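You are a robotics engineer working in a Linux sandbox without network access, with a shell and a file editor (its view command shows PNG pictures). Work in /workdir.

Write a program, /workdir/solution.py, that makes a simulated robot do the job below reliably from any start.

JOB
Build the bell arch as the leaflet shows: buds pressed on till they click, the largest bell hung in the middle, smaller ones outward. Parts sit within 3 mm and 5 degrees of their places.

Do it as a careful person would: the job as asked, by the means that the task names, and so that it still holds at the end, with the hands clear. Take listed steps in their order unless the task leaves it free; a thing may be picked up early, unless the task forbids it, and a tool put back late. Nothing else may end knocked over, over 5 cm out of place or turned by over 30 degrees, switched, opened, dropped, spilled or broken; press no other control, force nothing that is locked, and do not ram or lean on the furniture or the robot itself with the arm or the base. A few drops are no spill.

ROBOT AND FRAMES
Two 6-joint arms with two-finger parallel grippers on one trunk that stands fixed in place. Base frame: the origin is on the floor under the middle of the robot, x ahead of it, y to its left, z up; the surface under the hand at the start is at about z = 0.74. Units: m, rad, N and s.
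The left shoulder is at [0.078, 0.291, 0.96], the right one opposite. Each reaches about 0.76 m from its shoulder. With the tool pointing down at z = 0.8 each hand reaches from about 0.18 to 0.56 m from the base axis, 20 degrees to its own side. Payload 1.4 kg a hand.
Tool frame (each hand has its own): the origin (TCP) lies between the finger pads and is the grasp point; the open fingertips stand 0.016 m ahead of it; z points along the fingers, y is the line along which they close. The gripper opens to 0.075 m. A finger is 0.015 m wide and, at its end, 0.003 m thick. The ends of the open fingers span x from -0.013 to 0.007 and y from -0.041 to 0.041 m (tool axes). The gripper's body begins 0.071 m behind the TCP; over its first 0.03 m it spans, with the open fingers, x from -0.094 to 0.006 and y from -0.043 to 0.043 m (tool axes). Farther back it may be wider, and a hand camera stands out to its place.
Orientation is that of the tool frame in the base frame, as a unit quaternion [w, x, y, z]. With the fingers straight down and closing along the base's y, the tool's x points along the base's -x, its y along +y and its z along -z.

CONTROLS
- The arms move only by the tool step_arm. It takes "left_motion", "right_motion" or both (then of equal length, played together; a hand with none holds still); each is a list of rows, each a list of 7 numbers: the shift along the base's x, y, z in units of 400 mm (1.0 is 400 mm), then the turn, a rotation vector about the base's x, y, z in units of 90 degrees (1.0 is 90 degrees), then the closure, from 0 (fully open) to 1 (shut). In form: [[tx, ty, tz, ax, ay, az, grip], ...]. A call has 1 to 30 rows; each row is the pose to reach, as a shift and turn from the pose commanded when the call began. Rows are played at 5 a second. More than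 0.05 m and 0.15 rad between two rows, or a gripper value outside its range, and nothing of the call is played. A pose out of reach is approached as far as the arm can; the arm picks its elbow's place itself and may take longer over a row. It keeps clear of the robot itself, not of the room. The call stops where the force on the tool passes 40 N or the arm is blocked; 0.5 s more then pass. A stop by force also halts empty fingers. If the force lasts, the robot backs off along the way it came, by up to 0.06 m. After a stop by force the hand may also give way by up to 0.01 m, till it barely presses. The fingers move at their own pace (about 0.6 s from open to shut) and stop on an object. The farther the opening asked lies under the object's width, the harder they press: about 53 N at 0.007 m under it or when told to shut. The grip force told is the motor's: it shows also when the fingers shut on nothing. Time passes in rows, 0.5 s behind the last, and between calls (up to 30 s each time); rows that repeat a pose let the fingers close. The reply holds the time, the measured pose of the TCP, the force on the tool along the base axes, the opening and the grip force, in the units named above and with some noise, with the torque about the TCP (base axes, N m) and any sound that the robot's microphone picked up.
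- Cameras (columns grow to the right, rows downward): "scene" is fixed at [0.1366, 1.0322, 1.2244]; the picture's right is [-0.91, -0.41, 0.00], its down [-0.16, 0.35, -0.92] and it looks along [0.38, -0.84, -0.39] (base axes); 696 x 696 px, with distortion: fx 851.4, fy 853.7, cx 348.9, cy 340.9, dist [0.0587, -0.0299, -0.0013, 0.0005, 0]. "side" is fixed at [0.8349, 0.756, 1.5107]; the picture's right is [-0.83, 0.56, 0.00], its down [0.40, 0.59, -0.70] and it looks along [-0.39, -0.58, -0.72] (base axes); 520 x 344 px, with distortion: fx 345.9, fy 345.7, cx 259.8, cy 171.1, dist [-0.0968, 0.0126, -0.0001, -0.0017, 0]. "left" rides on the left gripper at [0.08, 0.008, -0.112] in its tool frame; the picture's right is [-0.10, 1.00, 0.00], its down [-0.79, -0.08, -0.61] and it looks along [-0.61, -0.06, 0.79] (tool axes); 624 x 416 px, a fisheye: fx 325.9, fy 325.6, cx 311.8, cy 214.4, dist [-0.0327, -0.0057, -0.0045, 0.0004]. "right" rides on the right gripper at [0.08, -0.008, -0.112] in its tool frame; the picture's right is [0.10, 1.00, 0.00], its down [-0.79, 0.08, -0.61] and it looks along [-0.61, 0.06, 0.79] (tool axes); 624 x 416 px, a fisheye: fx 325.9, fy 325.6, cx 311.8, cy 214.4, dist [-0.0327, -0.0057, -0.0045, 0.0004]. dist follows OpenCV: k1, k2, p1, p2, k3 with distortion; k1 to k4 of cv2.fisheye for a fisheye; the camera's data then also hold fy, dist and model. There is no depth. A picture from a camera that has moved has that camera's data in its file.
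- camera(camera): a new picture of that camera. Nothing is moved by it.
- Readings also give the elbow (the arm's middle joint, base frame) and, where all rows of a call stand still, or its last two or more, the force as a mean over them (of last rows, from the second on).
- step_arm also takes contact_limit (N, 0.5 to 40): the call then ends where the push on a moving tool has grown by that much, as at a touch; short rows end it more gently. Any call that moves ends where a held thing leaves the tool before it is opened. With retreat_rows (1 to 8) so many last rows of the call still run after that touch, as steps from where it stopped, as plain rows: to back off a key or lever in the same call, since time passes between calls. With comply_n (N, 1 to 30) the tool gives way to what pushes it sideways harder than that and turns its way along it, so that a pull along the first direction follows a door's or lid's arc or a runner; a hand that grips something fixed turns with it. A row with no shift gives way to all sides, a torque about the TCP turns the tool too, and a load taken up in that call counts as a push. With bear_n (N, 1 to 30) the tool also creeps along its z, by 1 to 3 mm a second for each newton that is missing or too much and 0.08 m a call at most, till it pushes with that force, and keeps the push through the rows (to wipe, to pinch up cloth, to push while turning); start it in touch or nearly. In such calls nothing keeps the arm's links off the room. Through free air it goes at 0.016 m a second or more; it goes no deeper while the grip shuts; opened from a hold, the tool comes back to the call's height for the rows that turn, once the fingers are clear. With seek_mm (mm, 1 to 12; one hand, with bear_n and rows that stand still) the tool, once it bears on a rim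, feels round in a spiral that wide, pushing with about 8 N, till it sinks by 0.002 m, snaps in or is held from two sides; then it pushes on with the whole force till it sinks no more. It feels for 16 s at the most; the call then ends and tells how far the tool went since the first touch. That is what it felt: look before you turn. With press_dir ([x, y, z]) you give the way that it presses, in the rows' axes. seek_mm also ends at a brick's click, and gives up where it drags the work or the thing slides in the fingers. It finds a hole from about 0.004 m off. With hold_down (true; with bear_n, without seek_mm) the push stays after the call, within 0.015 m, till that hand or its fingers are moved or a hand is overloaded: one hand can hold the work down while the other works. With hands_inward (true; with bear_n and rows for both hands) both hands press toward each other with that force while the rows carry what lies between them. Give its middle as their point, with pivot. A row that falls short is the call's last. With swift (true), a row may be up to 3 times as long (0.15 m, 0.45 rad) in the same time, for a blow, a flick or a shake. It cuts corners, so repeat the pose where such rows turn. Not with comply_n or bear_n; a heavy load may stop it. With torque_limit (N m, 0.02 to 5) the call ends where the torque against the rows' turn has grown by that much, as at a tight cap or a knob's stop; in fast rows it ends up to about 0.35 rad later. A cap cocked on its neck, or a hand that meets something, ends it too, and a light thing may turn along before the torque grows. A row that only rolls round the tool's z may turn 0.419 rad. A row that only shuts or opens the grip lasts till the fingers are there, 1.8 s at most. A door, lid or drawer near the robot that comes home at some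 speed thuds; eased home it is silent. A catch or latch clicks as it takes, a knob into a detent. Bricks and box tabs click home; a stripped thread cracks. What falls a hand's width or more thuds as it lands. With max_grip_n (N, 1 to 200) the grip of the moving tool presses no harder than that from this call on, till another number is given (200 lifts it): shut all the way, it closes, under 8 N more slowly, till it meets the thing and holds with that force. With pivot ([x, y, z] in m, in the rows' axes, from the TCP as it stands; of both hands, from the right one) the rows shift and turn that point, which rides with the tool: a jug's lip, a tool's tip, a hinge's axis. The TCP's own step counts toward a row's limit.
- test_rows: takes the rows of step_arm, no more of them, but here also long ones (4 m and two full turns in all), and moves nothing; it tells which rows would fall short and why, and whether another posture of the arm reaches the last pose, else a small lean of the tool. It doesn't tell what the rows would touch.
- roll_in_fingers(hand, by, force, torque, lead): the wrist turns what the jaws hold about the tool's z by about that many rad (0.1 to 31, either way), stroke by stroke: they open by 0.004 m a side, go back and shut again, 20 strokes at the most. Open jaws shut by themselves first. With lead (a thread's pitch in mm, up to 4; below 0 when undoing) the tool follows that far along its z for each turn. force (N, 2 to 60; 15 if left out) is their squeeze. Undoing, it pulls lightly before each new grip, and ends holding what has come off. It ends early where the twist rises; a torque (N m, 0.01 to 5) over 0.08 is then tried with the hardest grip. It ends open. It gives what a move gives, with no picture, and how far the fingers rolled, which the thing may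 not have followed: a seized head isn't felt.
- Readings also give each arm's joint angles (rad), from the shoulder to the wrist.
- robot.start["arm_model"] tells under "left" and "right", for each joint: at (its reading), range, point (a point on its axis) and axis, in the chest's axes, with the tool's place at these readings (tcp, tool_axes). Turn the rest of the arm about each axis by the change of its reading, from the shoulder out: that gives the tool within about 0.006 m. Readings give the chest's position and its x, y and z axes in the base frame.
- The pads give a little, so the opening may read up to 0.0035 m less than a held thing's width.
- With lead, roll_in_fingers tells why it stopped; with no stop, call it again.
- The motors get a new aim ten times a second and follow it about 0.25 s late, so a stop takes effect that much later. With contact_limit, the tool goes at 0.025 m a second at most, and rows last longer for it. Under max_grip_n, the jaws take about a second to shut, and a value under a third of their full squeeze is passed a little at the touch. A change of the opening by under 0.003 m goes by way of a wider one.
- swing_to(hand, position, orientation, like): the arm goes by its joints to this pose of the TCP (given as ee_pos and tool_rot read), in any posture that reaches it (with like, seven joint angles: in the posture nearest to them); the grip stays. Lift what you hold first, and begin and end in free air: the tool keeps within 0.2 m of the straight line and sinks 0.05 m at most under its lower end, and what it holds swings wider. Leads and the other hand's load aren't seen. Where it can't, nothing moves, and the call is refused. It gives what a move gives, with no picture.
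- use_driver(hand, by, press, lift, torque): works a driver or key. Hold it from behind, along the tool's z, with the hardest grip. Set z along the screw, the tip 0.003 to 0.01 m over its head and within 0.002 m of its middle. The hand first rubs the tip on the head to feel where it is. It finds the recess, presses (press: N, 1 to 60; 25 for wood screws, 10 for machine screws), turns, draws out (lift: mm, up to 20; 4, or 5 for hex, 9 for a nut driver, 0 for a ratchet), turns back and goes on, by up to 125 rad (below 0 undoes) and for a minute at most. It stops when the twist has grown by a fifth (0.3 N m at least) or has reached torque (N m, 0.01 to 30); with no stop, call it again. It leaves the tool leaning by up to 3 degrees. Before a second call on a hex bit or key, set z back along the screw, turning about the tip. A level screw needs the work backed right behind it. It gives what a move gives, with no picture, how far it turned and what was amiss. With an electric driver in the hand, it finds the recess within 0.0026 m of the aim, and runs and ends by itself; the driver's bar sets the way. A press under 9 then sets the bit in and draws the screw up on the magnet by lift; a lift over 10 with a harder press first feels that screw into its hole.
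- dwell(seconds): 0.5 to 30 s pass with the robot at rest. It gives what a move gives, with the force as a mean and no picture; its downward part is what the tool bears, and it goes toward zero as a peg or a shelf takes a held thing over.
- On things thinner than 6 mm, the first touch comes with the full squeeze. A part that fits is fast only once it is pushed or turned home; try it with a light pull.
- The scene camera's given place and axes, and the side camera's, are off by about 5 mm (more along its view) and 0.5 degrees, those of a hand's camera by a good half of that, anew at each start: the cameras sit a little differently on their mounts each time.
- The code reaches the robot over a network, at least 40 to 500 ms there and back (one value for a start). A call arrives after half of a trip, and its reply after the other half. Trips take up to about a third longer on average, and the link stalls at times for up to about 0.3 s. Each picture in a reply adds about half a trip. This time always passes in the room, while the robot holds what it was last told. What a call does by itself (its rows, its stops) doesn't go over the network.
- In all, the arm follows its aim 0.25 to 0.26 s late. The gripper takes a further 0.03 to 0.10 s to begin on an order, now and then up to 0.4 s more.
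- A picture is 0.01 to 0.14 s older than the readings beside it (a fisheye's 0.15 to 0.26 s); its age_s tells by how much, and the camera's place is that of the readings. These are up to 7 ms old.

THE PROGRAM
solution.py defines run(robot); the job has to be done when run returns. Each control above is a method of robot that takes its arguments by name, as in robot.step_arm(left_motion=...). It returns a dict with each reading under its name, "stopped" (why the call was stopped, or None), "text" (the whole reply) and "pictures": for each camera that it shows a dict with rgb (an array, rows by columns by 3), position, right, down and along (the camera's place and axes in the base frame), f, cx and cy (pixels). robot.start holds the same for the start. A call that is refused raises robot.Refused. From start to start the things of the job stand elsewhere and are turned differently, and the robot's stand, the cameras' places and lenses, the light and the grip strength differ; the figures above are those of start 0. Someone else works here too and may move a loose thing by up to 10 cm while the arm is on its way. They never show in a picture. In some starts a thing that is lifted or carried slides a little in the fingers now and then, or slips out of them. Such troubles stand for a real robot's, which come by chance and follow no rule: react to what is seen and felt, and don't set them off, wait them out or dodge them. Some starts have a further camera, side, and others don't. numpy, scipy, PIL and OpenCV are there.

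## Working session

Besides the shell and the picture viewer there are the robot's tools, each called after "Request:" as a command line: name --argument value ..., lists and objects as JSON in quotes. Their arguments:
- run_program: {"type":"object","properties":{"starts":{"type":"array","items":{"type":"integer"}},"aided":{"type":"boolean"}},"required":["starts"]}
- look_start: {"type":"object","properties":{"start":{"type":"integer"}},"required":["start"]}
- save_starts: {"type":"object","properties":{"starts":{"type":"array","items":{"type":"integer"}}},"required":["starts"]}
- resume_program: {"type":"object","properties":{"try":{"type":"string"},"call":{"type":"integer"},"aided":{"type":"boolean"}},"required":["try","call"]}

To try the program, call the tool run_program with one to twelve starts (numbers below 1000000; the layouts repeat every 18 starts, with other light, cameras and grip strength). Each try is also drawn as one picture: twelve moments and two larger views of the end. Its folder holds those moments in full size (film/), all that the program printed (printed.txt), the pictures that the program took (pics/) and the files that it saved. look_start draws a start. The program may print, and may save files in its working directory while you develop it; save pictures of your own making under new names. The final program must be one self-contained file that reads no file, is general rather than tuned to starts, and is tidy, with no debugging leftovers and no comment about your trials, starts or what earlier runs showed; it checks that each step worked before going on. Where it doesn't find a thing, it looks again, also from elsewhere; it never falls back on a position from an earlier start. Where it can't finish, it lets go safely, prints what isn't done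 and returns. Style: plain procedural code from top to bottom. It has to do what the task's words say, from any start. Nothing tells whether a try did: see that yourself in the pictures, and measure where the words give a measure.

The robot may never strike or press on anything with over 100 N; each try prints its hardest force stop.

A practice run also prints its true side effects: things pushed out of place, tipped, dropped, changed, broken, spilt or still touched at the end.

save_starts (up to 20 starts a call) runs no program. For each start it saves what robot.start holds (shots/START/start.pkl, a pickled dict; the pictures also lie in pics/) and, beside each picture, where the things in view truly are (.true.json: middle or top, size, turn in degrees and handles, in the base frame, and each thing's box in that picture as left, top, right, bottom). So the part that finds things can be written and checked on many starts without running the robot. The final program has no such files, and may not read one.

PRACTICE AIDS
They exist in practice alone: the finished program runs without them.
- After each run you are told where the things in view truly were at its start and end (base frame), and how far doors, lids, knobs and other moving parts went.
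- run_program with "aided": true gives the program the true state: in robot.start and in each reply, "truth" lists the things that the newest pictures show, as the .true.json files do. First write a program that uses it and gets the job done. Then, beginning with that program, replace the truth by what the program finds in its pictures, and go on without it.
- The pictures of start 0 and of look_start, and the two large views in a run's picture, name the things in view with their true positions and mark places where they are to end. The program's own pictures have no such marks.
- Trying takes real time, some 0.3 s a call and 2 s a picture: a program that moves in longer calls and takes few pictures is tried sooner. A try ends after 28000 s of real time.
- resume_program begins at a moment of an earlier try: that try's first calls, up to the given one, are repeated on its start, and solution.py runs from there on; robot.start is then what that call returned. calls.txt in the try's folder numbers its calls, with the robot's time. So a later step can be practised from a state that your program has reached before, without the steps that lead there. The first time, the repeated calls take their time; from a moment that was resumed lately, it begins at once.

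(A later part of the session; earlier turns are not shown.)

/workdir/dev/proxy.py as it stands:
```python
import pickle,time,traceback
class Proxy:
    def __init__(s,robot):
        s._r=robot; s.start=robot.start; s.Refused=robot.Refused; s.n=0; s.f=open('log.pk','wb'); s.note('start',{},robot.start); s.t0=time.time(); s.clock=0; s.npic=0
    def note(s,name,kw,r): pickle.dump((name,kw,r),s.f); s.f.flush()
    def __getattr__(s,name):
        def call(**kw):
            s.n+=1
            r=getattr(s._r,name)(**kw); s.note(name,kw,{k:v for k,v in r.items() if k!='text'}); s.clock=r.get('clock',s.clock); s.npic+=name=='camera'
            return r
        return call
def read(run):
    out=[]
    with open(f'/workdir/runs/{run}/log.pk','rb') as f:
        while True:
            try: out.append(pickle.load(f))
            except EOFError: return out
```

```bash
cd /workdir && cat src/70_plan.py src/75_search.py
```

```text
# ---------------------------------------------------------------- choosing grips and places

def blocks_of(kind):
    """Boxes and cylinders (middle, half sizes; in mm) that enclose a thing."""
    if kind in BELLS:
        radius, height = BELLS[kind]
        body = height - BELL_HEAD
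        return [((0, 0, 0.1 * body), (radius, 0.1 * body)), ((0, 0, 0.35 * body), (0.83 * radius, 0.15 * body)),
                ((0, 0, 0.7 * body), (0.7 * radius, 0.2 * body)), ((0, 0, height - 13), (2, 11.3, 13))]
    return {"post": [((0, 0, 10), (7, 10)), ((0, 0, 82), (14.5, 63)), ((0, 0, 162), (5, 17))],
            "bud": [((0, 0, 14), (11, 14)), ((0, 0, 34), (6, 7))],
            "plinth": [((0, 0, 6.5), (50, 195, 6.5)), ((0, 0, 24), (44, 188, 11))],
            "lintel": [((0, 0, 11), (11, 185, 11)), ((6, 0, 33), (4, 134, 11)), ((6, 0, 52), (4, 30, 11))]
            + [((-30, k * HOOK_PITCH, 12.5), (20, 2, 5)) for k in range(-3, 4)],
            "leaflet": [((20, 0, 149), (20, LEAFLET[0] / 2, 149))]}[kind]


def solids_of(thing):
    """A thing's blocks, grown by a margin that is wider round what topples easily."""
    T = thing.T @ frame(turn(1, np.arctan2(LEAFLET[1], LEAFLET[2]))) if thing.kind == "leaflet" else thing.T
    shaky = thing.kind == "post" and not thing.placed and T[2, 2] > 0.5
    margin = 0.008 if shaky else 0.004 if thing.kind == "leaflet" else 0.0 if thing.placed or thing.kind == "plinth" else 0.002
    return [solid(T, np.array(middle) * MM, np.array(half) * MM, margin) for middle, half in blocks_of(thing.kind)]


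def ground_solids(job):
    blocks = [((0, 0, -9), (FELT_HALF[0] + 5, FELT_HALF[1] + 5, 9))]
    for x, y, length, width, height in (RIB, (*CUP[:3], *CUP[2:4])):
        blocks += [((x, side * y, height / 2), (length / 2, width / 2, height / 2)) for side in (-1, 1)]
    return ([solid(job.board, np.array(middle) * MM, np.array(half) * MM) for middle, half in blocks]
            + [solid(frame(), (0.6, 0, TABLE_TOP - 0.05), (0.6, 1.5, 0.05))])


def obstacles(job, arm, *ignored):
    return fixed_solids(arm.hand) + [part for thing in others(job, *ignored) for part in solids_of(thing)]


def new_grip(name, point, widths, tilt, headings, cost, depth=9.0, force=200.0):
    """A way to hold a thing: tool poses in its frame, all alike by the thing's symmetry."""
    R = tool_axes(np.array(headings) * DEG, tilt * DEG)
    return SimpleNamespace(name=name, tilt=tilt, widths=np.array(widths) * MM, gap=(widths[1] + 15) * MM, cost=cost, force=force,
                           point=np.array(point) * MM, poses=frame(R, (point - R @ (-1.0, 0, depth)) * MM))


def grips_of(kind):
    round_about, sideways = np.arange(0, 360, 10), [*range(-135, -35, 7), *range(44, 150, 7)]
    if kind == "post":
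        return ([new_grip("pin", (0, 0, 160), (6, 13), tilt, round_about, abs(tilt - 15) / 120)
                 for tilt in (-65, -58, -52, -47, -43, -30, -15, 0, 10, 20, 27, 40, 50)]
                + [new_grip("belly", (0, 0, 48), (21, 31), tilt, round_about, 0.7, 10.0) for tilt in sideways])
    if kind == "bud":
        return ([new_grip("base", (0, 0, 13.5), (17, 25), tilt, round_about, abs(tilt - 30) / 100, 9.5) for tilt in range(-20, 60, 10)]
                + [new_grip("side", (0, 0, 10), (17, 25), tilt, round_about, 0.6, 11.0) for tilt in sideways])
    if kind == "lintel":
        return ([new_grip("crest", (6.3, 0, 45), (4, 11), tilt, [heading], 0.1 + abs(tilt) / 200, 5)
                 for heading in (90, -90) for tilt in (-15, 0, 15, 30)]
                + [new_grip("hooks", (-35, side * HOOK_PITCH / 2, 11), (43, 50), tilt, [heading], abs(tilt - best) / 100)
                   for side in (-1, 1) for heading, best, tilts in ((0, 35, (20, 28, 35, 42, 50)), (180, 10, (0, 8, 16, 24))) for tilt in tilts])
    radius, height = BELLS[kind]
    ring, body = height - RING_RADIUS - RING_WIRE, height - BELL_HEAD
    return ([new_grip("ring", (0, 0, ring), (18, 26), tilt, (0, 180), abs(tilt - 35) / 150, 7, 20.0) for tilt in range(-20, 50, 10)]
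            + [new_grip("skirt", (0, 0, 0.5 * body), (1.3 * radius - 3, 2 * radius + 3), tilt, (heading, heading + 180),
                        0.55 + abs(wrap(heading, 180)) / 300, 11.5, 20.0)
               for tilt in [-20, 0, 15, 30] + sideways for heading in range(0, 180, 15)])


def rate(job, arm, ways, openings, solids):
    """A mark for each row of tool poses: higher with more room for the joints and the hand, -inf where it will not do."""
    q = solve_joints(arm.base, ways)
    joints = joint_room(arm, q).min(1)
    marks = 0.5 * np.minimum(joints / 0.25, 1) - 0.1 * np.abs(q[..., 4:]).sum(2).max(1)
    valid, least = np.flatnonzero(joints > 0.03), np.full(len(ways), 0.012)
    for stage in range(ways.shape[1]):
        centres, radii = arm_balls(arm, q[valid, stage], openings[valid])
        above = gaps(centres, radii - 0.003 * (radii < 0.0037), ground_solids(job)) > 0.001
        valid, centres = valid[above], centres[above]
        as_read = arm_balls(SimpleNamespace(base=arm_base(arm.hand)), q[valid, stage] - arm.offsets, openings[valid])
        least[valid] = np.min([least[valid], gaps(centres, radii, solids), gaps(*as_read, fixed_solids(arm.hand)) - 0.006], 0)
        valid = valid[least[valid] > 0.001]
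    marks = np.where(np.isin(np.arange(len(ways)), valid), marks + least / 0.012, -np.inf)
    for hand, T in job.refused:
        if hand == arm.hand:
            marks -= 0.6 * (np.abs(ways[:, 0] - T)[:, :3].max(1) @ (1, 1, 1, 10) < 0.7)
    return marks


def backed(T, by=0.045):
    return T @ frame(p=(0, 0, -by))


def new_spot(T, approach, pitches=(0,), pivot=(0.0, 0.0, 0.0), **more):
    """Where a thing lies or is to go, the shifts that it comes by, and how far it may be pitched about pivot when let go."""
    return SimpleNamespace(**dict(dict(T=T, approach=np.array(approach), pitches=pitches, pivot=pivot, goal=False, cost=0.0), **more))


def pitched(job, kind, spot, tools, pitch):
    """Tool poses turned about their own y through the spot's pivot; a thing set down like that keeps its height."""
    pivot = apply(spot.T, spot.pivot)
    R = rotation(tools[:, :3, 1] * pitch * DEG)
    lift = 0.0 if spot.goal else job.shapes[kind]["spots"][:, 0].max() * abs(np.sin(pitch * DEG))
    return frame(R @ tools[:, :3, :3], pivot + lift * UP + (R @ (tools[:, :3, 3] - pivot)[..., None])[..., 0])


def in_sight(arm, tools, point):
    """Whether the hand's camera has a point in its picture, for an array of tool poses."""
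    x, y, z = ((inverse(tools) @ np.r_[point, 1])[:, :3] - arm.mount[:3, 3]).T
    return (np.abs(np.arctan2(-x, z) - 26 * DEG) < 25 * DEG) & (np.abs(y) < z)


def choices(job, thing, spot):
    """For each hand and grip in turn: the risk of using it at this spot, and the best tool pose and pitch."""
    grips = job.grips[thing.kind]
    owner = np.concatenate([[k] * len(grip.poses) for k, grip in enumerate(grips)] * len(spot.pitches))
    plain = spot.T @ np.concatenate([grip.poses for grip in grips])
    tools, pitches = np.concatenate([pitched(job, thing.kind, spot, plain, pitch) for pitch in spot.pitches]), np.repeat(spot.pitches, len(plain))
    names, openings, costs = (np.array([getattr(grip, key) for grip in grips])[owner] for key in ("name", "gap", "cost"))
    found = SimpleNamespace(spot=spot, risks=np.full(2 * len(grips), np.inf), tools=np.zeros((2 * len(grips), 4, 4)), pitches=np.zeros(2 * len(grips)))
    upright = (tools[:, 2, 2] < -0.45) & (np.abs(tools[:, 2, 1]) < 0.45)
    for first, arm in zip((0, len(grips)), job.arms.values()):
        useful = (names != "crest") & in_sight(arm, tools, apply(spot.T, spot.pivot)) if spot.goal else upright
        for name in set(names[useful]):
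            some = np.flatnonzero(useful & (names == name))
            own = solids_of(SimpleNamespace(kind="lintel", T=spot.T, placed=True))[:3] if name == "hooks" else []
            ways = np.stack([tools[some], backed(tools[some])] + [shifted(tools[some], by) for by in spot.approach], 1)
            marks = rate(job, arm, ways, openings[some], obstacles(job, arm, thing) + own) - np.abs(pitches[some]) / 60 - spot.cost - costs[some]
            order = np.argsort(marks)[np.isfinite(np.sort(marks))]
            keys = first + owner[some[order]]
            found.risks[keys], found.tools[keys], found.pitches[keys] = np.exp(-2 * marks[order]), tools[some[order]], pitches[some[order]]
    return found


def lying_at(T):
    """The spot from which a thing is lifted: straight up, or a little toward the robot if it does not stand."""
    return new_spot(T, [0.035 * UP - 0.012 * X_AXIS * (T[2, 2] < 0.9)])


def in_socket(plinth, slot):
    return plinth @ frame(p=np.array([SOCKET_X, slot * SPAN, 35 - ENTRY["post"]]) * MM)


def places_of(job, kind):
    """The places of this kind of part in the arch, by their slots."""
    plinth = things_of(job, "plinth")[0].T
    shoulders = {post.slot: apply(post.T, SHOULDER * MM * UP) for post in things_of(job, "post") if post.placed}
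    if kind == "post":
        spots = [new_spot(in_socket(plinth, slot), [0.026 * UP, 0.05 * UP], slot=slot) for slot in (-1, 1)]
    elif kind == "lintel":
        span = shoulders[1] - shoulders[-1]
        axes = np.array([unit(np.cross(span, UP)), unit(span), np.cross(unit(np.cross(span, UP)), unit(span))]).T
        spots = [new_spot(frame(axes, shoulders[-1] + span / 2), [0.047 * UP], slot=0)]
    elif kind == "bud":
        spots = [new_spot(frame(plinth[:3, :3], shoulders[slot] + BAR[1] * MM * UP), [0.027 * UP], slot=slot) for slot in (-1, 1)]
    else:
        lintel, ring = things_of(job, "lintel")[0].T, (BELLS[kind][1] - RING_RADIUS - RING_WIRE) * MM * UP
        axes, number = turn(2, yaw_of(lintel)), list(BELLS).index(kind)
        spots = [new_spot(frame(axes, apply(lintel, np.array([HOOK[2][0], slot * HOOK_PITCH, HUNG_RING]) * MM) - ring),
                          np.array([(0, 0, 4), (-9, 0, 9.5), (-23, 0, 11)]) * MM @ axes.T, (0, -12, 12, -24, 24, -34, 34), ring, slot=slot)
                 for slot in sorted({-number, number})]
    return {spot.slot: SimpleNamespace(**dict(vars(spot), goal=True)) for spot in spots}


def goals_of(job, kind):
    taken = [thing.slot for thing in things_of(job, kind) if thing.placed]
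    return [spot for slot, spot in places_of(job, kind).items() if slot not in taken]


def resting_spots(job, thing, near):
    """Free places on the felt or the plinth to put a thing down, those in the open and close to near first."""
    kind, skin = thing.kind, job.shapes[thing.kind]["skin"]
    plinth = things_of(job, "plinth")[0]
    places = [apply(job.board, (x, y, 0)) for x in np.arange(-0.12, 0.13, 0.04) for y in np.arange(-0.39, 0.4, 0.06)]
    places += [apply(plinth.T, (x, y, 0.035)) for x in (-0.022, 0.0) for y in (-0.1, -0.05, 0, 0.05, 0.1) if not job.reserved]
    if kind == "lintel":
        turns = [turn(2, yaw_of(plinth.T) + (yaw + flip) * DEG) for yaw in (0, 22, -22) for flip in (0, 180)]
    else:
        standing = {"post": [], "bud": [0]}.get(kind, range(0, 180, 30))
        lying = turn(1, (105 if kind in BELLS else 90) * DEG)
        rolled = turn(2, np.arctan2(thing.T[2, 1], -thing.T[2, 0]) * (kind in BELLS and abs(thing.T[2, 1]) > 0.5))
        turns = [turn(2, yaw * DEG) for yaw in standing] + [turn(2, yaw * DEG) @ lying @ rolled for yaw in range(0, 360, 30)]
    tipped = np.array([0, -0.4, 0.4, -0.75, 0.75, -1, 1]) * STEADY_TILT.get(kind, 0)
    around = [part for other in others(job, thing, plinth) for part in solids_of(other)] + fixed_solids("left") + job.reserved
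    room = gaps(np.array(places)[:, None] + 0.02 * UP, 0.0, around + solids_of(plinth), 0.08)
    for k in np.argsort(np.linalg.norm((places - near)[:, :2], axis=1) - 3 * room):
        place = places[k]
        solids = around + ground_solids(job)[1:-1] + solids_of(plinth) * bool(place[2] < FELT_TOP + 0.01)
        for R in turns:
            T = frame(R, place - R @ (MIDDLE[kind] * MM * UP) * [1, 1, 0] - (skin @ R[2]).min() * UP)
            points, stands = apply(T, skin), R[2, 2] > 0.9
            low = points[(points[:, 2] < place[2] + 0.002) & (np.linalg.norm(points - place, axis=1) < 0.07)]
            level = np.all(np.abs(ground_height(job, low) - place[2]) < 0.005) and np.all(on_board(job, low, -0.012 if stands else -0.04))
            raised = points + np.maximum(place[2] + 0.008 - points[:, 2:], 0) * UP
            if level and (stands or place[2] < FELT_TOP + 0.01) and gaps(raised[None], 0.0, solids)[0] > 0.006:
                yield new_spot(shifted(T, 0.001 * UP), [0.025 * UP], np.unique(tipped * stands), cost=0.0 if stands else 0.2)


def safest_move(job, thing, take, goals, stops):
    """The first pick and place of the least risky way to a goal. stops lists the choices to leave and to retake at each resting place."""
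    leaves = goals + [leave for leave, _ in stops]
    risks = np.array([leave.risks + 0.1 * np.linalg.norm((leave.spot.T - thing.T)[:3, 3]) for leave in leaves])
    retakes = np.array([retake.risks + 0.04 + 0.05 * thing.moves for _, retake in stops]).reshape(-1, risks.shape[1])
    after = np.r_[np.zeros(len(goals)), np.full(len(stops), np.inf)]
    for _ in range(4):
        after[len(goals):] = (retakes + (risks + after[:, None]).min(0)).min(1)
    total = take.risks + risks + after[:, None] + 100 * job.early * (after[:, None] == 0)
    place, key = np.unravel_index(np.argmin(total), total.shape)
    hand, number = divmod(key, len(job.grips[thing.kind]))
    return SimpleNamespace(thing=thing, hand=HANDS[hand], grip=job.grips[thing.kind][number], take=take.tools[key], spot=leaves[place].spot,
                           leave=leaves[place].tools[key], pitch=leaves[place].pitches[key], risk=total[place, key])


def plan_route(job, thing, take, goals):
    """Weigh more and more resting places till a way is safe enough. Returns its first move, or None."""
    stops, move = [], safest_move(job, thing, take, goals, [])
    for spot in resting_spots(job, thing, 0.6 * goals[0].spot.T[:3, 3] + 0.4 * thing.T[:3, 3]):
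        if move.risk < 0.45 + 0.005 * len(stops) or len(stops) > 500 or np.isinf(take.risks.min()):
            break
        stops.append((choices(job, thing, spot), choices(job, thing, lying_at(spot.T))))
        move = safest_move(job, thing, take, goals, stops)
    return move if move.risk < 100 else None


def plan_move(job, kind):
    """The next pick and place on the way of a part of this kind into the arch, or None."""
    options = [(thing, choices(job, thing, lying_at(thing.T)), [choices(job, thing, spot) for spot in goals_of(job, kind)])
               for thing in things_of(job, kind) if not thing.placed]
    options.sort(key=lambda option: safest_move(job, *option, []).risk)
    return next(filter(None, (plan_route(job, *option) for option in options)), None)


def when_due(job, kind):
    """The job with the arch added as it will stand when this kind of part is next."""
    future = SimpleNamespace(**dict(vars(job), early=True, reserved=solids_of(things_of(job, "plinth")[0])))
    for earlier in STEPS[:STEPS.index(kind)]:
        future.things = [SimpleNamespace(kind=earlier, T=spot.T, placed=True, slot=spot.slot) for spot in goals_of(future, earlier)] + future.things
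    return future


def plan_fetch(job):
    """A move that brings out early a part that the arch would shut in, or None."""
    for thing in (thing for thing in job.things if thing.kind in STEPS[2:] and not thing.placed and thing.moves < 2):
        future = when_due(job, thing.kind)
        take, later = (choices(world, thing, lying_at(thing.T)) for world in (job, future))
        if later.risks.min() > take.risks.min() + 0.25:
            move = plan_route(future, thing, take, [choices(future, thing, spot) for spot in goals_of(future, thing.kind)])
            if move:
                return move
    return None


# ---------------------------------------------------------------- getting about, and searching

SURVEY = {"left": [(0.27, 0.20, 1.0, -15, 0), (0.45, 0.27, 0.99, -65, 8), (0.42, 0.36, 0.99, 0, 32), (0.40, 0.45, 0.99, 75, 10),
                   (0.36, 0.54, 0.99, -30, 10), (0.27, 0.44, 1.0, 10, 0), (0.22, 0.57, 0.99, 25, 0)],
          "right": [(0.27, -0.07, 0.99, 15, 0), (0.39, -0.08, 0.99, 75, 12), (0.42, -0.16, 0.99, 10, 30), (0.44, -0.22, 0.99, -60, 12),
                    (0.43, -0.40, 0.99, 55, 8), (0.28, -0.24, 1.0, -10, 0), (0.26, -0.4, 1.0, -5, 0)]}


def load_of(job, arm):
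    if arm.held is None:
        return None
    skin = apply(arm.grasp, job.shapes[arm.held.kind]["skin"])
    return np.c_[skin, np.full(len(skin), 0.002)]


def travel(job, arm, T):
    """Take the tool to T on a clear way."""
    goal = solve_joints(arm.base, T)
    if joint_room(arm, goal) < 0:
        return False
    other = other_arm(job, arm)
    centres, radii = arm_balls(other, posture(other)[None], other.opening)
    solids = (obstacles(job, arm, arm.held) + ground_solids(job)
              + [solid(frame(), centre, (0, 0), radius + 0.015) for centre, radius in zip(centres[0], radii) if radius > 0.011])
    corners = plan_path(arm, posture(arm), goal, solids, max(arm.opening, arm.asked), load_of(job, arm))
    return corners is not None and play(job, arm, timed(arm, corners, 1.0 if arm.held is None else 0.6) + [goal])


def park(job, arm):
    T = frame(tool_axes(SIDE[arm.hand] * 45 * DEG, 0), (0.21, SIDE[arm.hand] * 0.48, 1.02))
    return np.linalg.norm((pose(arm) - T)[:3, 3]) < 0.03 or travel(job, arm, T)


def survey(job):
    """Pictures of the whole table from high enough to pass over everything."""
    views = []
    for hand in HANDS:
        arm = job.arms[hand]
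        for x, y, z, yaw, tilt in SURVEY[hand]:
            q = solve_joints(arm_base(hand), frame(tool_axes(yaw * DEG, tilt * DEG), (x, y, z)))
            play(job, arm, timed(arm, [posture(arm), q]) + [q])
            views.append(take_view(job, arm))
    return views


def look_at(job, point, earlier, distance=0.27):
    """A new picture of a point, from where nothing hides it and unlike the earlier ones; None if there is no such place."""
    R = np.array([tool_axes(yaw * DEG, tilt * DEG) for yaw in range(-105, 106, 15) for tilt in (-15, 0, 15, 30, 45)])
    rays, options = [unit(view["T"][:3, 3] - point) for view in earlier], []
    for arm in job.arms.values():
        tools = np.concatenate([frame(R, point - R @ (arm.mount[:3, 3] + far * unit((-forward, 0, 1))))
                                for far in (distance, 1.25 * distance, 1.6 * distance) for forward in (0.2, 0.5)])
        eyes = (tools @ arm.mount)[:, :3, 3]
        solids = obstacles(job, arm)
        marks = rate(job, arm, np.stack([tools, shifted(tools, -0.03 * UP)], 1), np.full(len(tools), FULL_OPENING), solids)
        sight = point + unit(eyes - point)[:, None] * np.arange(0.05, distance, 0.008)[:, None]
        marks -= (gaps(sight, 0.0, solids) < 0.01) + 3 * np.linalg.norm(eyes - point, axis=1) + 0.3 * np.linalg.norm(tools[:, :3, 3] - pose(arm)[:3, 3], axis=1)
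        marks -= 3 * np.max([np.maximum(unit(eyes - point) @ ray, 0.7) for ray in rays] + [np.full(len(eyes), 0.7)], 0)
        marks[tools[:, 2, 3] < job.safe_height] = -np.inf
        options += [(marks[k], arm, tools[k]) for k in np.argsort(-marks)[:3] if np.isfinite(marks[k])]
    for _, arm, T in sorted(options, key=lambda option: -option[0]):
        arm.asked = FULL_OPENING
        if park(job, other_arm(job, arm)) and travel(job, arm, T):
            return take_view(job, arm)
    return None


def search(job, kind, near=None):
    """Look for a missing thing of this kind: round the place where it was last, then all over the table."""
    job.safe_height = 1.0 if "plinth" in missing(job) else 0.975 if "post" in missing(job) else 0.86
    rounds = [] if near is None else [[near] * 2, [near + 0.09 * way for way in circle(1, 4)[0]]]
    rounds += [[apply(job.board, (x, y, 0)) for x in (-0.1, 0.2)] for y in (0, 0.2, -0.2, 0.4, -0.4, 0.55, -0.55)] * 2
    views, count = [], len(things_of(job, kind))
    for points in rounds:
        for point in points:
            view = look_at(job, np.r_[point[:2], FELT_TOP + 0.01], views[-4:])
            views += [view] if view else []
        find_things(job, views[-6:])
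        if len(things_of(job, kind)) > count:
            break
    job.safe_height = 0.86
    return len(things_of(job, kind)) > count


def lose(job, thing):
    """Forget where a thing is, and search for it."""
    job.things = others(job, thing)
    return search(job, thing.kind, middle_of(thing))
```

```bash
cd /workdir && cat src/80_skills.py
```

```text
# ---------------------------------------------------------------- keeping things in sight

def refit(job, thing, views, shift=0.004):
    """Fit a loose thing anew where it is believed to lie. False if it is not there."""
    if thing.kind in ("plinth", "lintel"):
        found = match_shape(job, thing, thing.T, views, [shift, shift, 0.0015, 0.01, 0.02, 0.02], (14, 7, 4, 2), 150, 4.0)
    else:
        found = settled_match(job, thing, thing.T, views, shift, (14, 7, 4, 2), 150)
        found = turn_ring(job, thing, found, views) if thing.kind in BELLS and found["match"] > 0.25 and len(views) == 1 else found
    if found["match"] < 0.35 or found["count"] < 25:
        return False
    flipped = thing.kind in BELLS and thing.T[:3, 1] @ found["T"][:3, 1] < 0
    thing.T, thing.match = found["T"] @ frame(turn(2, np.pi * flipped)), found["match"]
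    return True


def holds(arm):
    return arm.opening > arm.least_opening


def fit_held(job, arm, view):
    """Update where the held thing sits in the fingers, allowing for a slip. False if it is neither there nor screened."""
    thing, back, first = arm.held, inverse(arm.mount), arm.first_grasp
    pivot = inverse(first)[:3, 3]
    targets = [(view, job.shapes[thing.kind], screens(job, view, thing))]
    spin = 0.15 * np.abs(first[:3, 2]) * (thing.kind in BELLS)
    tries = []
    for slack, reaches in ((1, (6, 4, 2, 2)), (3, (14, 7, 3, 2)), (8, (36, 16, 8, 4, 2))):
        spread = np.r_[0.0006 * slack, 0.0005, 0.0006 * slack, np.array([0.02, 0.03 * slack, 0.02]) + spin]
        found = fit(targets, lambda x: [back @ nudged(first, x, pivot)], spread, reaches=reaches, guesses=100 * slack)
        tries.append(dict(found, match=found["match"] - 0.04 * (slack > 1), slipped=slack > 1))
    found = best_match(tries)
    if not holds(arm) or found["match"] < 0.27 or tries[0]["count"] < 30:
        return holds(arm) and tries[0]["count"] < 30
    arm.grasp = nudged(first, found["x"], pivot)
    arm.first_grasp = arm.grasp if found["slipped"] else first
    thing.T, thing.match = pose(arm) @ arm.grasp, found["match"]
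    return True


def arch_parts(job, *kinds):
    return [thing for thing in job.things if (thing.placed or thing.kind == "plinth") and thing.kind in (kinds or KIT)]


def fit_body(job, view, body, riders, point, spread, reaches):
    """Fit some things as one body that turns about this point, and move its riders along. False if it is not seen there."""
    centre, back = frame(p=point), inverse(view["T"])
    targets = [(view, job.shapes[thing.kind], screens(job, view, thing)) for thing in body]

    def change(x):
        return nudged(centre, x) @ inverse(centre)

    found = fit(targets, lambda x: back @ change(x) @ np.array([thing.T for thing in body]), spread, reaches=reaches, guesses=150)
    if found["match"] < 0.33 or found["count"] < 40:
        return False
    for thing in riders:
        thing.T, thing.match = change(found["x"]) @ thing.T, found["match"]
    return True


def fit_support(job, view, kind, point):
    """Update the pose of what a part of this kind is to sit on. The posts have some play, and the lintel may lean."""
    if kind in BELLS:
        top = arch_parts(job, "lintel", "bud", *BELLS)
        return any(fit_body(job, view, arch_parts(job, "lintel"), top, point, np.array([0.002, 0.002, 0.0015, 0.006, 0.02, 0.008]) * slack,
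                            (8 * slack, 6, 3, 2)) for slack in (1, 4))
    plinth, posts = things_of(job, "plinth")[0], arch_parts(job, "post")
    for post in posts:
        post.T = in_socket(plinth.T, post.slot)
    if not fit_body(job, view, arch_parts(job, "plinth", "post", "lintel"), arch_parts(job), point,
                    [0.002, 0.002, 0.001, 0.004, 0.004, 0.008], (12, 6, 3, 2)):
        return False
    for post in posts * (kind != "post"):
        fit_body(job, view, [post], [post], post.T[:3, 3], [0.0003, 0.0003, 1e-5, 1e-4, 1e-4, 1e-4], (3, 2))
    return True


def seated(job, thing, view):
    """Whether the picture shows a part at its place in the arch."""
    if not fit_support(job, view, thing.kind, middle_of(thing)):
        return False
    spot = places_of(job, thing.kind)[thing.slot]
    thing.T = spot.T
    spread = [0.003, 0.003, 0.002, 0.2, 0.2, 0.2] if thing.kind in BELLS else [0.0015] * 3 + [0.01] * 3
    found = match_shape(job, thing, spot.T, [view], spread, (12, 6, 3, 2), 200)
    miss = misfit(spot.T, found["T"], spot.pivot)
    print("  check", thing.kind, round(found["match"], 2), found["count"], miss[:3] * 1000, miss[3:] / DEG)
    return found["match"] > 0.33 and found["count"] > 30 and np.linalg.norm(miss[:2]) < 0.009 and abs(miss[2]) < 0.005


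def confirm(job, thing, views):
    """Whether one of the last views, or else of three new ones, shows a part at its place."""
    if any(seated(job, thing, view) for view in views[:-3:-1] if in_picture(view, pixels_of(view, middle_of(thing)))):
        return True
    for _ in range(3):
        views += filter(None, [look_at(job, middle_of(thing), views[-3:], 0.22)])
        if views and seated(job, thing, views[-1]):
            return True
    return False


# ---------------------------------------------------------------- taking and leaving

def let_go(job, arm, wider=0.014):
    """Open the fingers and draw them back."""
    if arm.held is not None:
        arm.held.T = pose(arm) @ arm.grasp
    arm.held = None
    set_fingers(job, arm, min(arm.opening + wider, FULL_OPENING), max_grip_n=200)
    glide(job, arm, backed(pose(arm)), 0.012)


def lookout(job, arm, thing, tool):
    """A pose above the grip from which the thing can be seen with the fingers well clear of it."""
    tools = np.array([shifted(backed(tool, back), rise * UP) for back, rise in ((0.07, 0.01), (0.06, 0.0), (0.045, 0.0))])
    marks = rate(job, arm, tools[:, None], np.full(len(tools), arm.asked), obstacles(job, arm, thing))
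    return tools[np.argmax(np.minimum(marks, 0.8))]


def take(job, move):
    """Pick a thing up. False if that has to be planned anew."""
    arm, thing, grip = job.arms[move.hand], move.thing, move.grip
    planned, arm.asked = thing.T, grip.gap
    if not (park(job, other_arm(job, arm)) and travel(job, arm, lookout(job, arm, thing, move.take))):
        job.refused.append((move.hand, move.take))
        return False
    views, local = [], inverse(planned) @ move.take
    for shift, back in ((0.004, 0.03), (0.002, 0.012)):
        views.append(take_view(job, arm))
        if not refit(job, thing, views, shift):
            glide(job, arm, backed(pose(arm), 0.03), 0.012)
            lose(job, thing)
            return False
        change = misfit(planned, thing.T, grip.point)
        if len(views) == 1 and (np.linalg.norm(change[:3]) > 0.008 or np.linalg.norm(change[3:]) > 0.25):
            return False
        glide(job, arm, backed(thing.T @ local, back), 0.01)
        settle(job, arm, backed(thing.T @ local, back), 0.003)
    if glide(job, arm, thing.T @ local):
        settle(job, arm, thing.T @ local, 0.0012)
        set_fingers(job, arm, 0.0, max_grip_n=grip.force)
    print("  take", misfit(pose(arm), thing.T @ local)[:3] * 1000, round(arm.opening * 1000, 1), round(thing.match, 2))
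    move.origin, move.take = thing.T, pose(arm)
    if not grip.widths[0] < arm.opening + 0.001 < grip.widths[1]:
        let_go(job, arm, grip.gap - arm.opening)
        job.refused.append((move.hand, move.take))
        return False
    grasp = inverse(pose(arm)) @ thing.T
    arm.held, arm.grasp, arm.least_opening = thing, shifted(grasp, (0, -apply(grasp, grip.point)[1], 0)), 0.5 * grip.widths[0] - 0.001
    arm.first_grasp, thing.moves = arm.grasp, thing.moves + 1
    glide(job, arm, shifted(pose(arm), lying_at(thing.T).approach[0]))
    return True


def spot_now(job, move):
    return places_of(job, move.thing.kind)[move.spot.slot] if move.spot.goal else move.spot


def key_points(arm, spot):
    """The points of the held thing that have to be exact, in the tool's frame."""
    return apply(arm.grasp, [SPAN * MM * Y_AXIS, -SPAN * MM * Y_AXIS] if arm.held.kind == "lintel" else [spot.pivot])


def aim_for(job, arm, move):
    """The tool's pose in which the held thing is at its spot."""
    kind, spot = move.thing.kind, spot_now(job, move)
    tool = spot.T @ inverse(move.spot.T) @ move.leave
    held = tool @ arm.grasp
    if kind == "lintel":
        tool = spot.T @ inverse(arm.grasp)
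    elif kind in BELLS and spot.goal:
        tool = frame(turn(2, 0.6 * wrap(np.arctan2(*(spot.T[:3, :2].T @ held[:3, 1])), np.pi))) @ tool
    elif not move.pitch:
        tool = frame(rotation(np.cross(held[:3, 2], spot.T[:3, 2]))) @ tool
    tool = shifted(tool, apply(spot.T, spot.pivot) - apply(tool @ arm.grasp, spot.pivot))
    skin = job.shapes[kind]["spots"]
    return shifted(tool, (not spot.goal) * (apply(spot.T, skin)[:, 2].min() - apply(tool @ arm.grasp, skin)[:, 2].min()) * UP)


def line_up(job, arm, move, by, tolerance, hover=None):
    """Bring the held thing to its goal shifted by so much, going by pictures of both. Returns the tool's aim, or None."""
    tool = shifted(aim_for(job, arm, move), by)
    for _ in range(3):
        settle(job, arm, tool, max(tolerance, 0.001), key_points(arm, move.spot), hover)
        view, spot = take_view(job, arm), spot_now(job, move)
        if not (fit_held(job, arm, view) and fit_support(job, view, arm.held.kind, apply(spot.T, spot.pivot))):
            return None
        before, tool = tool, shifted(aim_for(job, arm, move), by)
        if joint_room(arm, solve_joints(arm.base, tool)) < 0:
            return None
        if max(np.linalg.norm(misfit(before, tool, point)[:3]) for point in key_points(arm, move.spot)) < max(0.003, 2 * tolerance):
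            break
    settle(job, arm, tool, tolerance, key_points(arm, move.spot), hover)
    return tool if holds(arm) else None


def enter(job, arm, tool, points):
    """Lower the held part from over the pose where it begins to enter till it is well in. False if it catches."""
    depth, slack = (0.012, 0.005) if arm.held.kind == "lintel" else (0.007, 0.003)
    for _ in range(3):
        sink(job, arm, points.mean(0), max(height_over(arm, tool, points.mean(0)[None]) + depth, 0.002))
        if height_over(arm, tool, points) < slack - depth:
            return True
    return False


def clicked(arm):
    return "snap" in arm.heard or "click" in arm.heard


def push_home(job, arm, tool, points):
    """Push a part that has entered down to its seat; a bud has to click. False if it sticks on the way."""
    height = height_over(arm, tool, points)
    if arm.held.kind == "bud":
        for _ in range(6):
            if not clicked(arm):
                sink(job, arm, points[0], max(height_over(arm, tool, points), 0) + 0.004)
        return clicked(arm)
    for _ in range(5):
        glide(job, arm, shifted(tool, max(height - 0.014, -0.004) * UP), 0.004, touching=True)
        before, height = height, height_over(arm, tool, points)
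        print("  home", round(height * 1000, 1), misfit(pose(arm), tool, points.mean(0))[:3] * 1000, arm.force)
        if before < 0.01 and height < 0.002 or height > before - 0.002:
            break
    return height < 0.005


def lower_onto(job, arm, move):
    """Lower the held part into its hole or onto its pins. Where it catches, lift it and try beside."""
    entry = ENTRY[arm.held.kind] * MM
    for ahead, aside in ((0, 0), (1, 0), (-1, 0), (2, 0), (-2, 0), (0, 1), (0, -1), (1, 1), (-1, -1), (1, -1), (-1, 1), (3, 0), (-3, 0), (0, 0)):
        across = unit(pose(arm)[:3, 1] * [1, 1, 0])
        beside = 0.0012 * aside * across + 0.0014 * ahead * np.cross(across, UP)
        tool = line_up(job, arm, move, entry * UP + beside, 0.0003, 0.006)
        if tool is None:
            return False
        points, arm.heard = key_points(arm, move.spot), ""
        entered = enter(job, arm, tool, points)
        print("  lower", ahead, aside, entered, misfit(pose(arm), tool, points.mean(0))[:3] * 1000, arm.force, arm.heard.split())
        if entered and push_home(job, arm, shifted(tool, -entry * UP), points) and (clicked(arm) or is_down(job, arm, move)):
            return True
        glide(job, arm, shifted(tool, 0.007 * UP), 0.005)
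    return False


def is_down(job, arm, move):
    """Whether a picture agrees that the held part has gone down, rather than having slid up in the fingers."""
    view, spot = take_view(job, arm), spot_now(job, move)
    if holds(arm) and fit_held(job, arm, view):
        fit_support(job, view, arm.held.kind, spot.T[:3, 3])
    height = height_over(arm, spot_now(job, move).T @ inverse(arm.grasp), key_points(arm, spot))
    print("  down", round(height * 1000, 1))
    return height < 0.007


def hang(job, arm, move):
    """Pass the held bell's ring over the hook's tip and down into its dip, correcting the way at every step."""
    tool, corners = aim_for(job, arm, move), spot_now(job, move).approach
    for by in ((corners[2] + corners[1]) / 2, corners[1], (corners[1] + corners[0]) / 2, corners[0]):
        glide(job, arm, shifted(tool, by), 0.005)
        settle(job, arm, shifted(tool, by), 0.002, key_points(arm, move.spot))
    print("  hang", misfit(pose(arm), shifted(tool, by), key_points(arm, move.spot)[0])[:3] * 1000)
    return holds(arm)


def set_down(job, arm, move):
    """Put the held thing at a resting place and see how it has settled. False if it did not get there."""
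    if not travel(job, arm, shifted(aim_for(job, arm, move), 0.025 * UP)):
        return False
    fit_held(job, arm, take_view(job, arm))
    tool = aim_for(job, arm, move)
    if not (glide(job, arm, shifted(tool, 0.008 * UP)) and holds(arm)):
        return False
    glide(job, arm, shifted(tool, -0.003 * UP), 0.004)
    let_go(job, arm, move.grip.gap - arm.opening)
    move.thing.T = shifted(move.spot.T, (middle_of(move.thing) - apply(move.spot.T, MIDDLE[move.thing.kind] * MM * UP)) * [1, 1, 0] * (not move.pitch))
    if not refit(job, move.thing, [take_view(job, arm)], 0.006):
        lose(job, move.thing)
    return True


def put_in(job, arm, move):
    """Bring the held part into the arch and let it go there. False if it is still in the hand or was lost on the way."""
    thing, start = move.thing, move.spot.approach[-1]
    if not travel(job, arm, shifted(aim_for(job, arm, move), start)) or line_up(job, arm, move, start, 0.0015 if thing.kind in BELLS else 0.003) is None:
        return False
    if not (hang if thing.kind in BELLS else lower_onto)(job, arm, move):
        return False
    let_go(job, arm, 0.012)
    thing.T, thing.slot = spot_now(job, move).T, move.spot.slot
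    thing.placed = confirm(job, thing, [take_view(job, arm)])
    if not thing.placed:
        lose(job, thing)
    return True


def find_arch(job):
    """Look at the plinth anew. If it has been moved, search for it and take the parts on it along."""
    plinth = things_of(job, "plinth")[0]
    view = look_at(job, middle_of(plinth), [])
    if view is None or fit_support(job, view, "post", middle_of(plinth)):
        return
    if not lose(job, plinth):
        job.things.append(plinth)
    for thing in arch_parts(job, *STEPS):
        thing.T = things_of(job, "plinth")[0].T @ inverse(plinth.T) @ thing.T


def do_move(job, move):
    """One pick and place. A thing that cannot be left as planned goes back to where it lay."""
    arm, thing = job.arms[move.hand], move.thing
    if not take(job, move):
        return
    if fit_held(job, arm, take_view(job, arm)) and (put_in if move.spot.goal else set_down)(job, arm, move):
        return
    set_fingers(job, arm, 0.0)
    print("  failed", arm.opening, arm.heard.split())
    back = SimpleNamespace(**dict(vars(move), spot=new_spot(move.origin, []), leave=move.take, pitch=0))
    if holds(arm):
        job.refused.append((move.hand, move.leave))
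    if not any(holds(arm) and set_down(job, arm, back) for _ in range(2)):
        let_go(job, arm, 0.03)
        lose(job, thing)
    if move.spot.goal:
        find_arch(job)


# ---------------------------------------------------------------- setting the arch upright

def upright_lintel(plinth, x=(0.0, 0.0, 0.0)):
    """The lintel's pose over the plinth when the arch leans, twists and sways by so much."""
    return (plinth @ frame(turn(1, x[0]) @ turn(2, x[1]), np.array([SOCKET_X, 0, 35]) * MM)
            @ frame(p=(0, x[2], (SHOULDER - ENTRY["post"]) * MM)))


def fit_lean(job, view):
    """Update the plinth and what stands on it. Returns how far the lintel lies off its place."""
    plinth, lintel, back = things_of(job, "plinth")[0], things_of(job, "lintel")[0], inverse(view["T"])

    def place(x):
        return np.array([nudged(plinth.T, x), upright_lintel(nudged(plinth.T, x), x[6:])])

    found = fit([(view, job.shapes[thing.kind], screens(job, view, thing)) for thing in (plinth, lintel)], lambda x: back @ place(x),
                [0.003, 0.003, 0.002, 0.005, 0.005, 0.008, 0.03, 0.01, 0.001], reaches=(20, 10, 5, 3, 2), guesses=400)
    if found["match"] > 0.33:
        change = place(found["x"])[1] @ inverse(lintel.T)
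        for thing in arch_parts(job, "lintel", "bud", *BELLS):
            thing.T = change @ thing.T
        plinth.T = place(found["x"])[0]
    print("  lean", round(found["match"], 2), found["x"][6:] * [1 / DEG, 1 / DEG, 1000], found["doubt"][6] / DEG)
    return (lintel.T - upright_lintel(plinth.T))[:3, 3]


def nudge_crest(job, way):
    """Push the crest this way with shut fingers, till the arch is a little past upright."""
    plinth, options = things_of(job, "plinth")[0], []
    R = np.array([tool_axes(yaw * DEG, tilt * DEG) for yaw in range(-40, 41, 10) for tilt in range(10, 61, 10)])
    tools = frame(R, apply(upright_lintel(plinth.T), np.array([6, 0, 52]) * MM) - 0.032 * way - 0.016 * R[:, :, 2])
    for arm in job.arms.values():
        marks = rate(job, arm, np.stack([tools, shifted(tools, 0.015 * way + 0.02 * UP)], 1), np.zeros(len(tools)), obstacles(job, arm))
        options.append((marks.max(), arm, inverse(plinth.T) @ tools[np.argmax(marks)]))
    mark, arm, local = max(options, key=lambda option: option[0])
    arm.asked = 0.0
    if np.isinf(mark) or not (park(job, other_arm(job, arm)) and travel(job, arm, plinth.T @ local)):
        return
    fit_lean(job, take_view(job, arm))
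    line = np.array([shifted(plinth.T @ local, far * way) for far in np.arange(0, 0.036, 0.001)])
    upright = solids_of(SimpleNamespace(kind="lintel", T=upright_lintel(plinth.T), placed=True))
    room = gaps(*arm_balls(arm, solve_joints(arm.base, line), 0.0), upright)
    aim = line[np.argmax(room < max(-0.003, room.min() + 1e-4))]
    settle(job, arm, line[0], 0.002)
    glide(job, arm, aim, 0.003)
    settle(job, arm, aim, 0.0015)
    glide(job, arm, line[0], 0.002)


def set_upright(job):
    """The posts have play in their sockets, and hanging bells can leave the arch leaning. True once it stands straight."""
    for attempt in range(4):
        plinth = things_of(job, "plinth")[0]
        view = look_at(job, apply(plinth.T, 0.11 * UP), [], 0.3)
        lean = fit_lean(job, view) @ plinth.T[:3, 0] if view else 0.0
        if abs(lean) < 0.002 or attempt == 3:
            return abs(lean) < 0.003
        nudge_crest(job, -np.sign(lean) * plinth.T[:3, 0])
```

```bash
cd /workdir && cat src/90_main.py dev/exp_run.py dev/cfg.py dev/rv.py
```

```text
# ---------------------------------------------------------------- the job

STEPS = ("post", "lintel", "bud", "large", "medium", "small", "tiny")


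def prepare(robot):
    """Look the table over, find the arms' errors and find the things."""
    job = SimpleNamespace(robot=robot, shapes=make_shapes(), grips={kind: grips_of(kind) for kind in STEPS}, things=[], refused=[], reserved=[],
                          early=False, arms={hand: new_arm(robot.start, hand) for hand in HANDS}, safe_height=0.86)
    views = survey(job)
    for hand in HANDS:
        calibrate_mount(job, job.arms[hand], [view for view in views if view["hand"] == hand])
    calibrate_arms(job, views)
    find_leaflet(job, views)
    find_things(job, views)
    return job


def left_to_do(job):
    return [kind for kind in STEPS if len(arch_parts(job, kind)) < KIT[kind]]


def put_all_in(job, kind):
    """One step of the leaflet. False if it cannot be finished."""
    doubts = 0
    for _ in range(30):
        loose = [thing for thing in things_of(job, kind) if not thing.placed]
        if kind not in left_to_do(job) or doubts > 1 or not (loose or search(job, kind)):
            break
        move = (kind in STEPS[:2] and plan_fetch(job)) or plan_move(job, kind)
        if move:
            do_move(job, move)
        elif loose:
            print("no move", kind)
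            doubts += 1
            lose(job, loose[0])
    return kind not in left_to_do(job)


def build_arch(job):
    """Take the steps in their order, and hang anew any bell that the last look does not find at its place."""
    if not all(search(job, kind) for kind in KIT if kind in missing(job) and kind in ("plinth", "post")):
        return
    for _ in range(3):
        if not all(put_all_in(job, kind) for kind in STEPS):
            return
        job.upright, views = set_upright(job), []
        for thing in arch_parts(job, *BELLS):
            if not confirm(job, thing, views):
                lose(job, thing)
        if not left_to_do(job):
            return


def run(robot):
    job = prepare(robot)
    build_arch(job)
    for arm in job.arms.values():
        park(job, arm)
    for kind in left_to_do(job):
        print("Not done:", KIT[kind] - len(arch_parts(job, kind)), "of", KIT[kind], kind)


# dev harness: logs, state dumps, resume
import sys,copy,pickle,os,time,traceback; sys.path.insert(0,'/workdir/dev')
from proxy import Proxy
import builtins; _dbg=open('dbg.txt','w')
def print(*a,**k):
    builtins.print(*a,**dict(k,file=_dbg,flush=True))
    if a and str(a[0]).startswith(('end','Traceback','EXC')): builtins.print(*a)
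np.set_printoptions(precision=1,suppress=True,linewidth=200)
CFG=dict(resume=None,stop=None); exec(open('/workdir/dev/cfg.py').read(),CFG)
_do_move,_prepare,_take_view,_run=do_move,prepare,take_view,run
def _state(job): return copy.deepcopy({k:v for k,v in vars(job).items() if k not in('robot','shapes','grips')})
def do_move(job,move):
    pickle.dump(_state(job),open(f'state{job.robot.n}.pkl','wb')); g=move.grip
    print(f"#{job.robot.n} t{job.robot.clock:.0f} r{time.time()-job.robot.t0:.0f} {move.thing.kind} {'goal %d'%move.spot.slot if move.spot.goal else 'rest'} {move.hand} {g.name} {g.tilt} p{move.pitch} m{move.risk:.1f} from",(middle_of(move.thing)*1000).round(),flush=True)
    if CFG['stop']==move.thing.kind: raise RuntimeError('stop')
    return _do_move(job,move)
def take_view(job,arm):
    job.robot.note('view',{'hand':arm.hand,'by':[f.name for f in traceback.extract_stack()[-4:-1]],'n':job.robot.n+1},_state(job))
    return _take_view(job,arm)
def prepare(robot):
    if not CFG['resume']:
        job=_prepare(robot); print('found',[(t.kind[:3],round(t.match*100)) for t in job.things],'missing',missing(job)); return job
    run_,n=CFG['resume']; robot.n=n
    return SimpleNamespace(robot=robot,shapes=make_shapes(),grips={k:grips_of(k) for k in STEPS},**pickle.load(open(f'/workdir/runs/{run_}/state{n}.pkl','rb')))
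_left_to_do=left_to_do; _LEFT=[None]
def left_to_do(job):
    _LEFT[0]=_left_to_do(job); return _LEFT[0]
def run(robot):
    robot=Proxy(robot)
    try: _run(robot)
    except Exception: print('EXC',traceback.format_exc()[-600:])
    print('end',robot.n,robot.clock,round(time.time()-robot.t0),'left',_LEFT[0])
resume=None
from lib import *
import copy
_f='/workdir/tmp/shapes.pkl'
if not os.path.exists(_f) or os.path.getmtime(_f)<max(os.path.getmtime(f'/workdir/src/{k}.py') for k in('15_sizes','20_shapes')): pickle.dump(make_shapes(),open(_f,'wb'))
SH=pickle.load(open(_f,'rb'))
class Run:
    def __init__(s,name):
        s.L=read(name); s.calls={}; s.views={}; n=0; last=None
        for e in s.L[1:]:
            if e[0]=='view':
                n=e[1]['n']-1; s.views[n+1]=dict(e[1],state=e[2])
                if last: s.views[last]['after']=e[2]
                last=n+1
            else: n+=1; s.calls[n]=e
    def job(s,n,after=False):
        v=s.views[n]; job=SimpleNamespace(shapes=SH,**copy.deepcopy(v['state'])); arm=job.arms[v['hand']]
        view=hand_view(job,arm,s.calls[n][2]['pictures'][v['hand']])
        if after and 'after' in v:
            job=SimpleNamespace(shapes=SH,**copy.deepcopy(v['after'])); a=job.arms[v['hand']]; a.read,a.side=arm.read,arm.side; arm=a
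        if arm.held is not None: arm.held.T=pose(arm)@arm.grasp
        return job,arm,view
    def truth(s,n): return s.calls[n][2].get('truth',[])
    def ls(s,a=0,b=9999): print(*[f"{n}:{v['hand'][0]}:{v['by'][-1]}" for n,v in s.views.items() if a<=n<=b])
    def pic(s,n,K=1,centre=None,size=None,after=True,plain=False):
        job,arm,view=s.job(n,after)
        im=draw(view,[] if plain else [(SH[t.kind],inverse(view['T'])@t.T,screens(job,view,t)) for t in job.things]+[(sh,T,[]) for sh,T in view['fingers']],K,flip=False)
        if size:
            c=np.array(centre if centre is not None else (312,250),float)
            if len(c)==3: c=pixels_of(view,c)
            c=(c*K).astype(int); im=np.pad(im,((size,size),(size,size),(0,0)))[c[1]+size//2:c[1]+size//2+size,c[0]+size//2:c[0]+size//2+size]
        im=np.ascontiguousarray(im[::-1,::-1]); cv2.putText(im,str(n),(3,14),0,.5,(255,255,255),1); return im
    def moves(s,a,b):
        for n in range(a,b+1):
            name,kw,r=s.calls[n]
            if name!='step_arm': print(n,name); continue
            h='left' if 'left_motion' in kw else 'right'; m=np.array(kw[h+'_motion'])
            print(n,h[0],len(m),(m[-1,:3]*400).round(1),(m[-1,3:6]*90).round(1),'->',(np.array(r[h+'_ee_pos'])*1000).round(1),'F',r[h+'_ft_force'],'w',round(r[h+'_gripper_width']*1000,1),r['stopped'] or '',{k:v for k,v in r.items() if not k.startswith(('left','right','chest')) and k not in('stopped','clock','truth','pictures','taken') or ' hand ' in k} or '',{k:v for k,v in kw.items() if 'motion' not in k} or '')
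def history(R,names,a=0,b=9999):
    seen={}
    for n in sorted(R.views):
        for t in R.truth(n):
            if any(k in t['name'] for k in names) and a<=n<=b:
                key=(t['name'],tuple(t['centre']),t.get('tilt'))
                if key not in seen: seen[key]=n; print(n,t['name'][-8:],[round(v*1000) for v in t['centre']],t['yaw'],t.get('tilt'),end=' | ')
    print()
```

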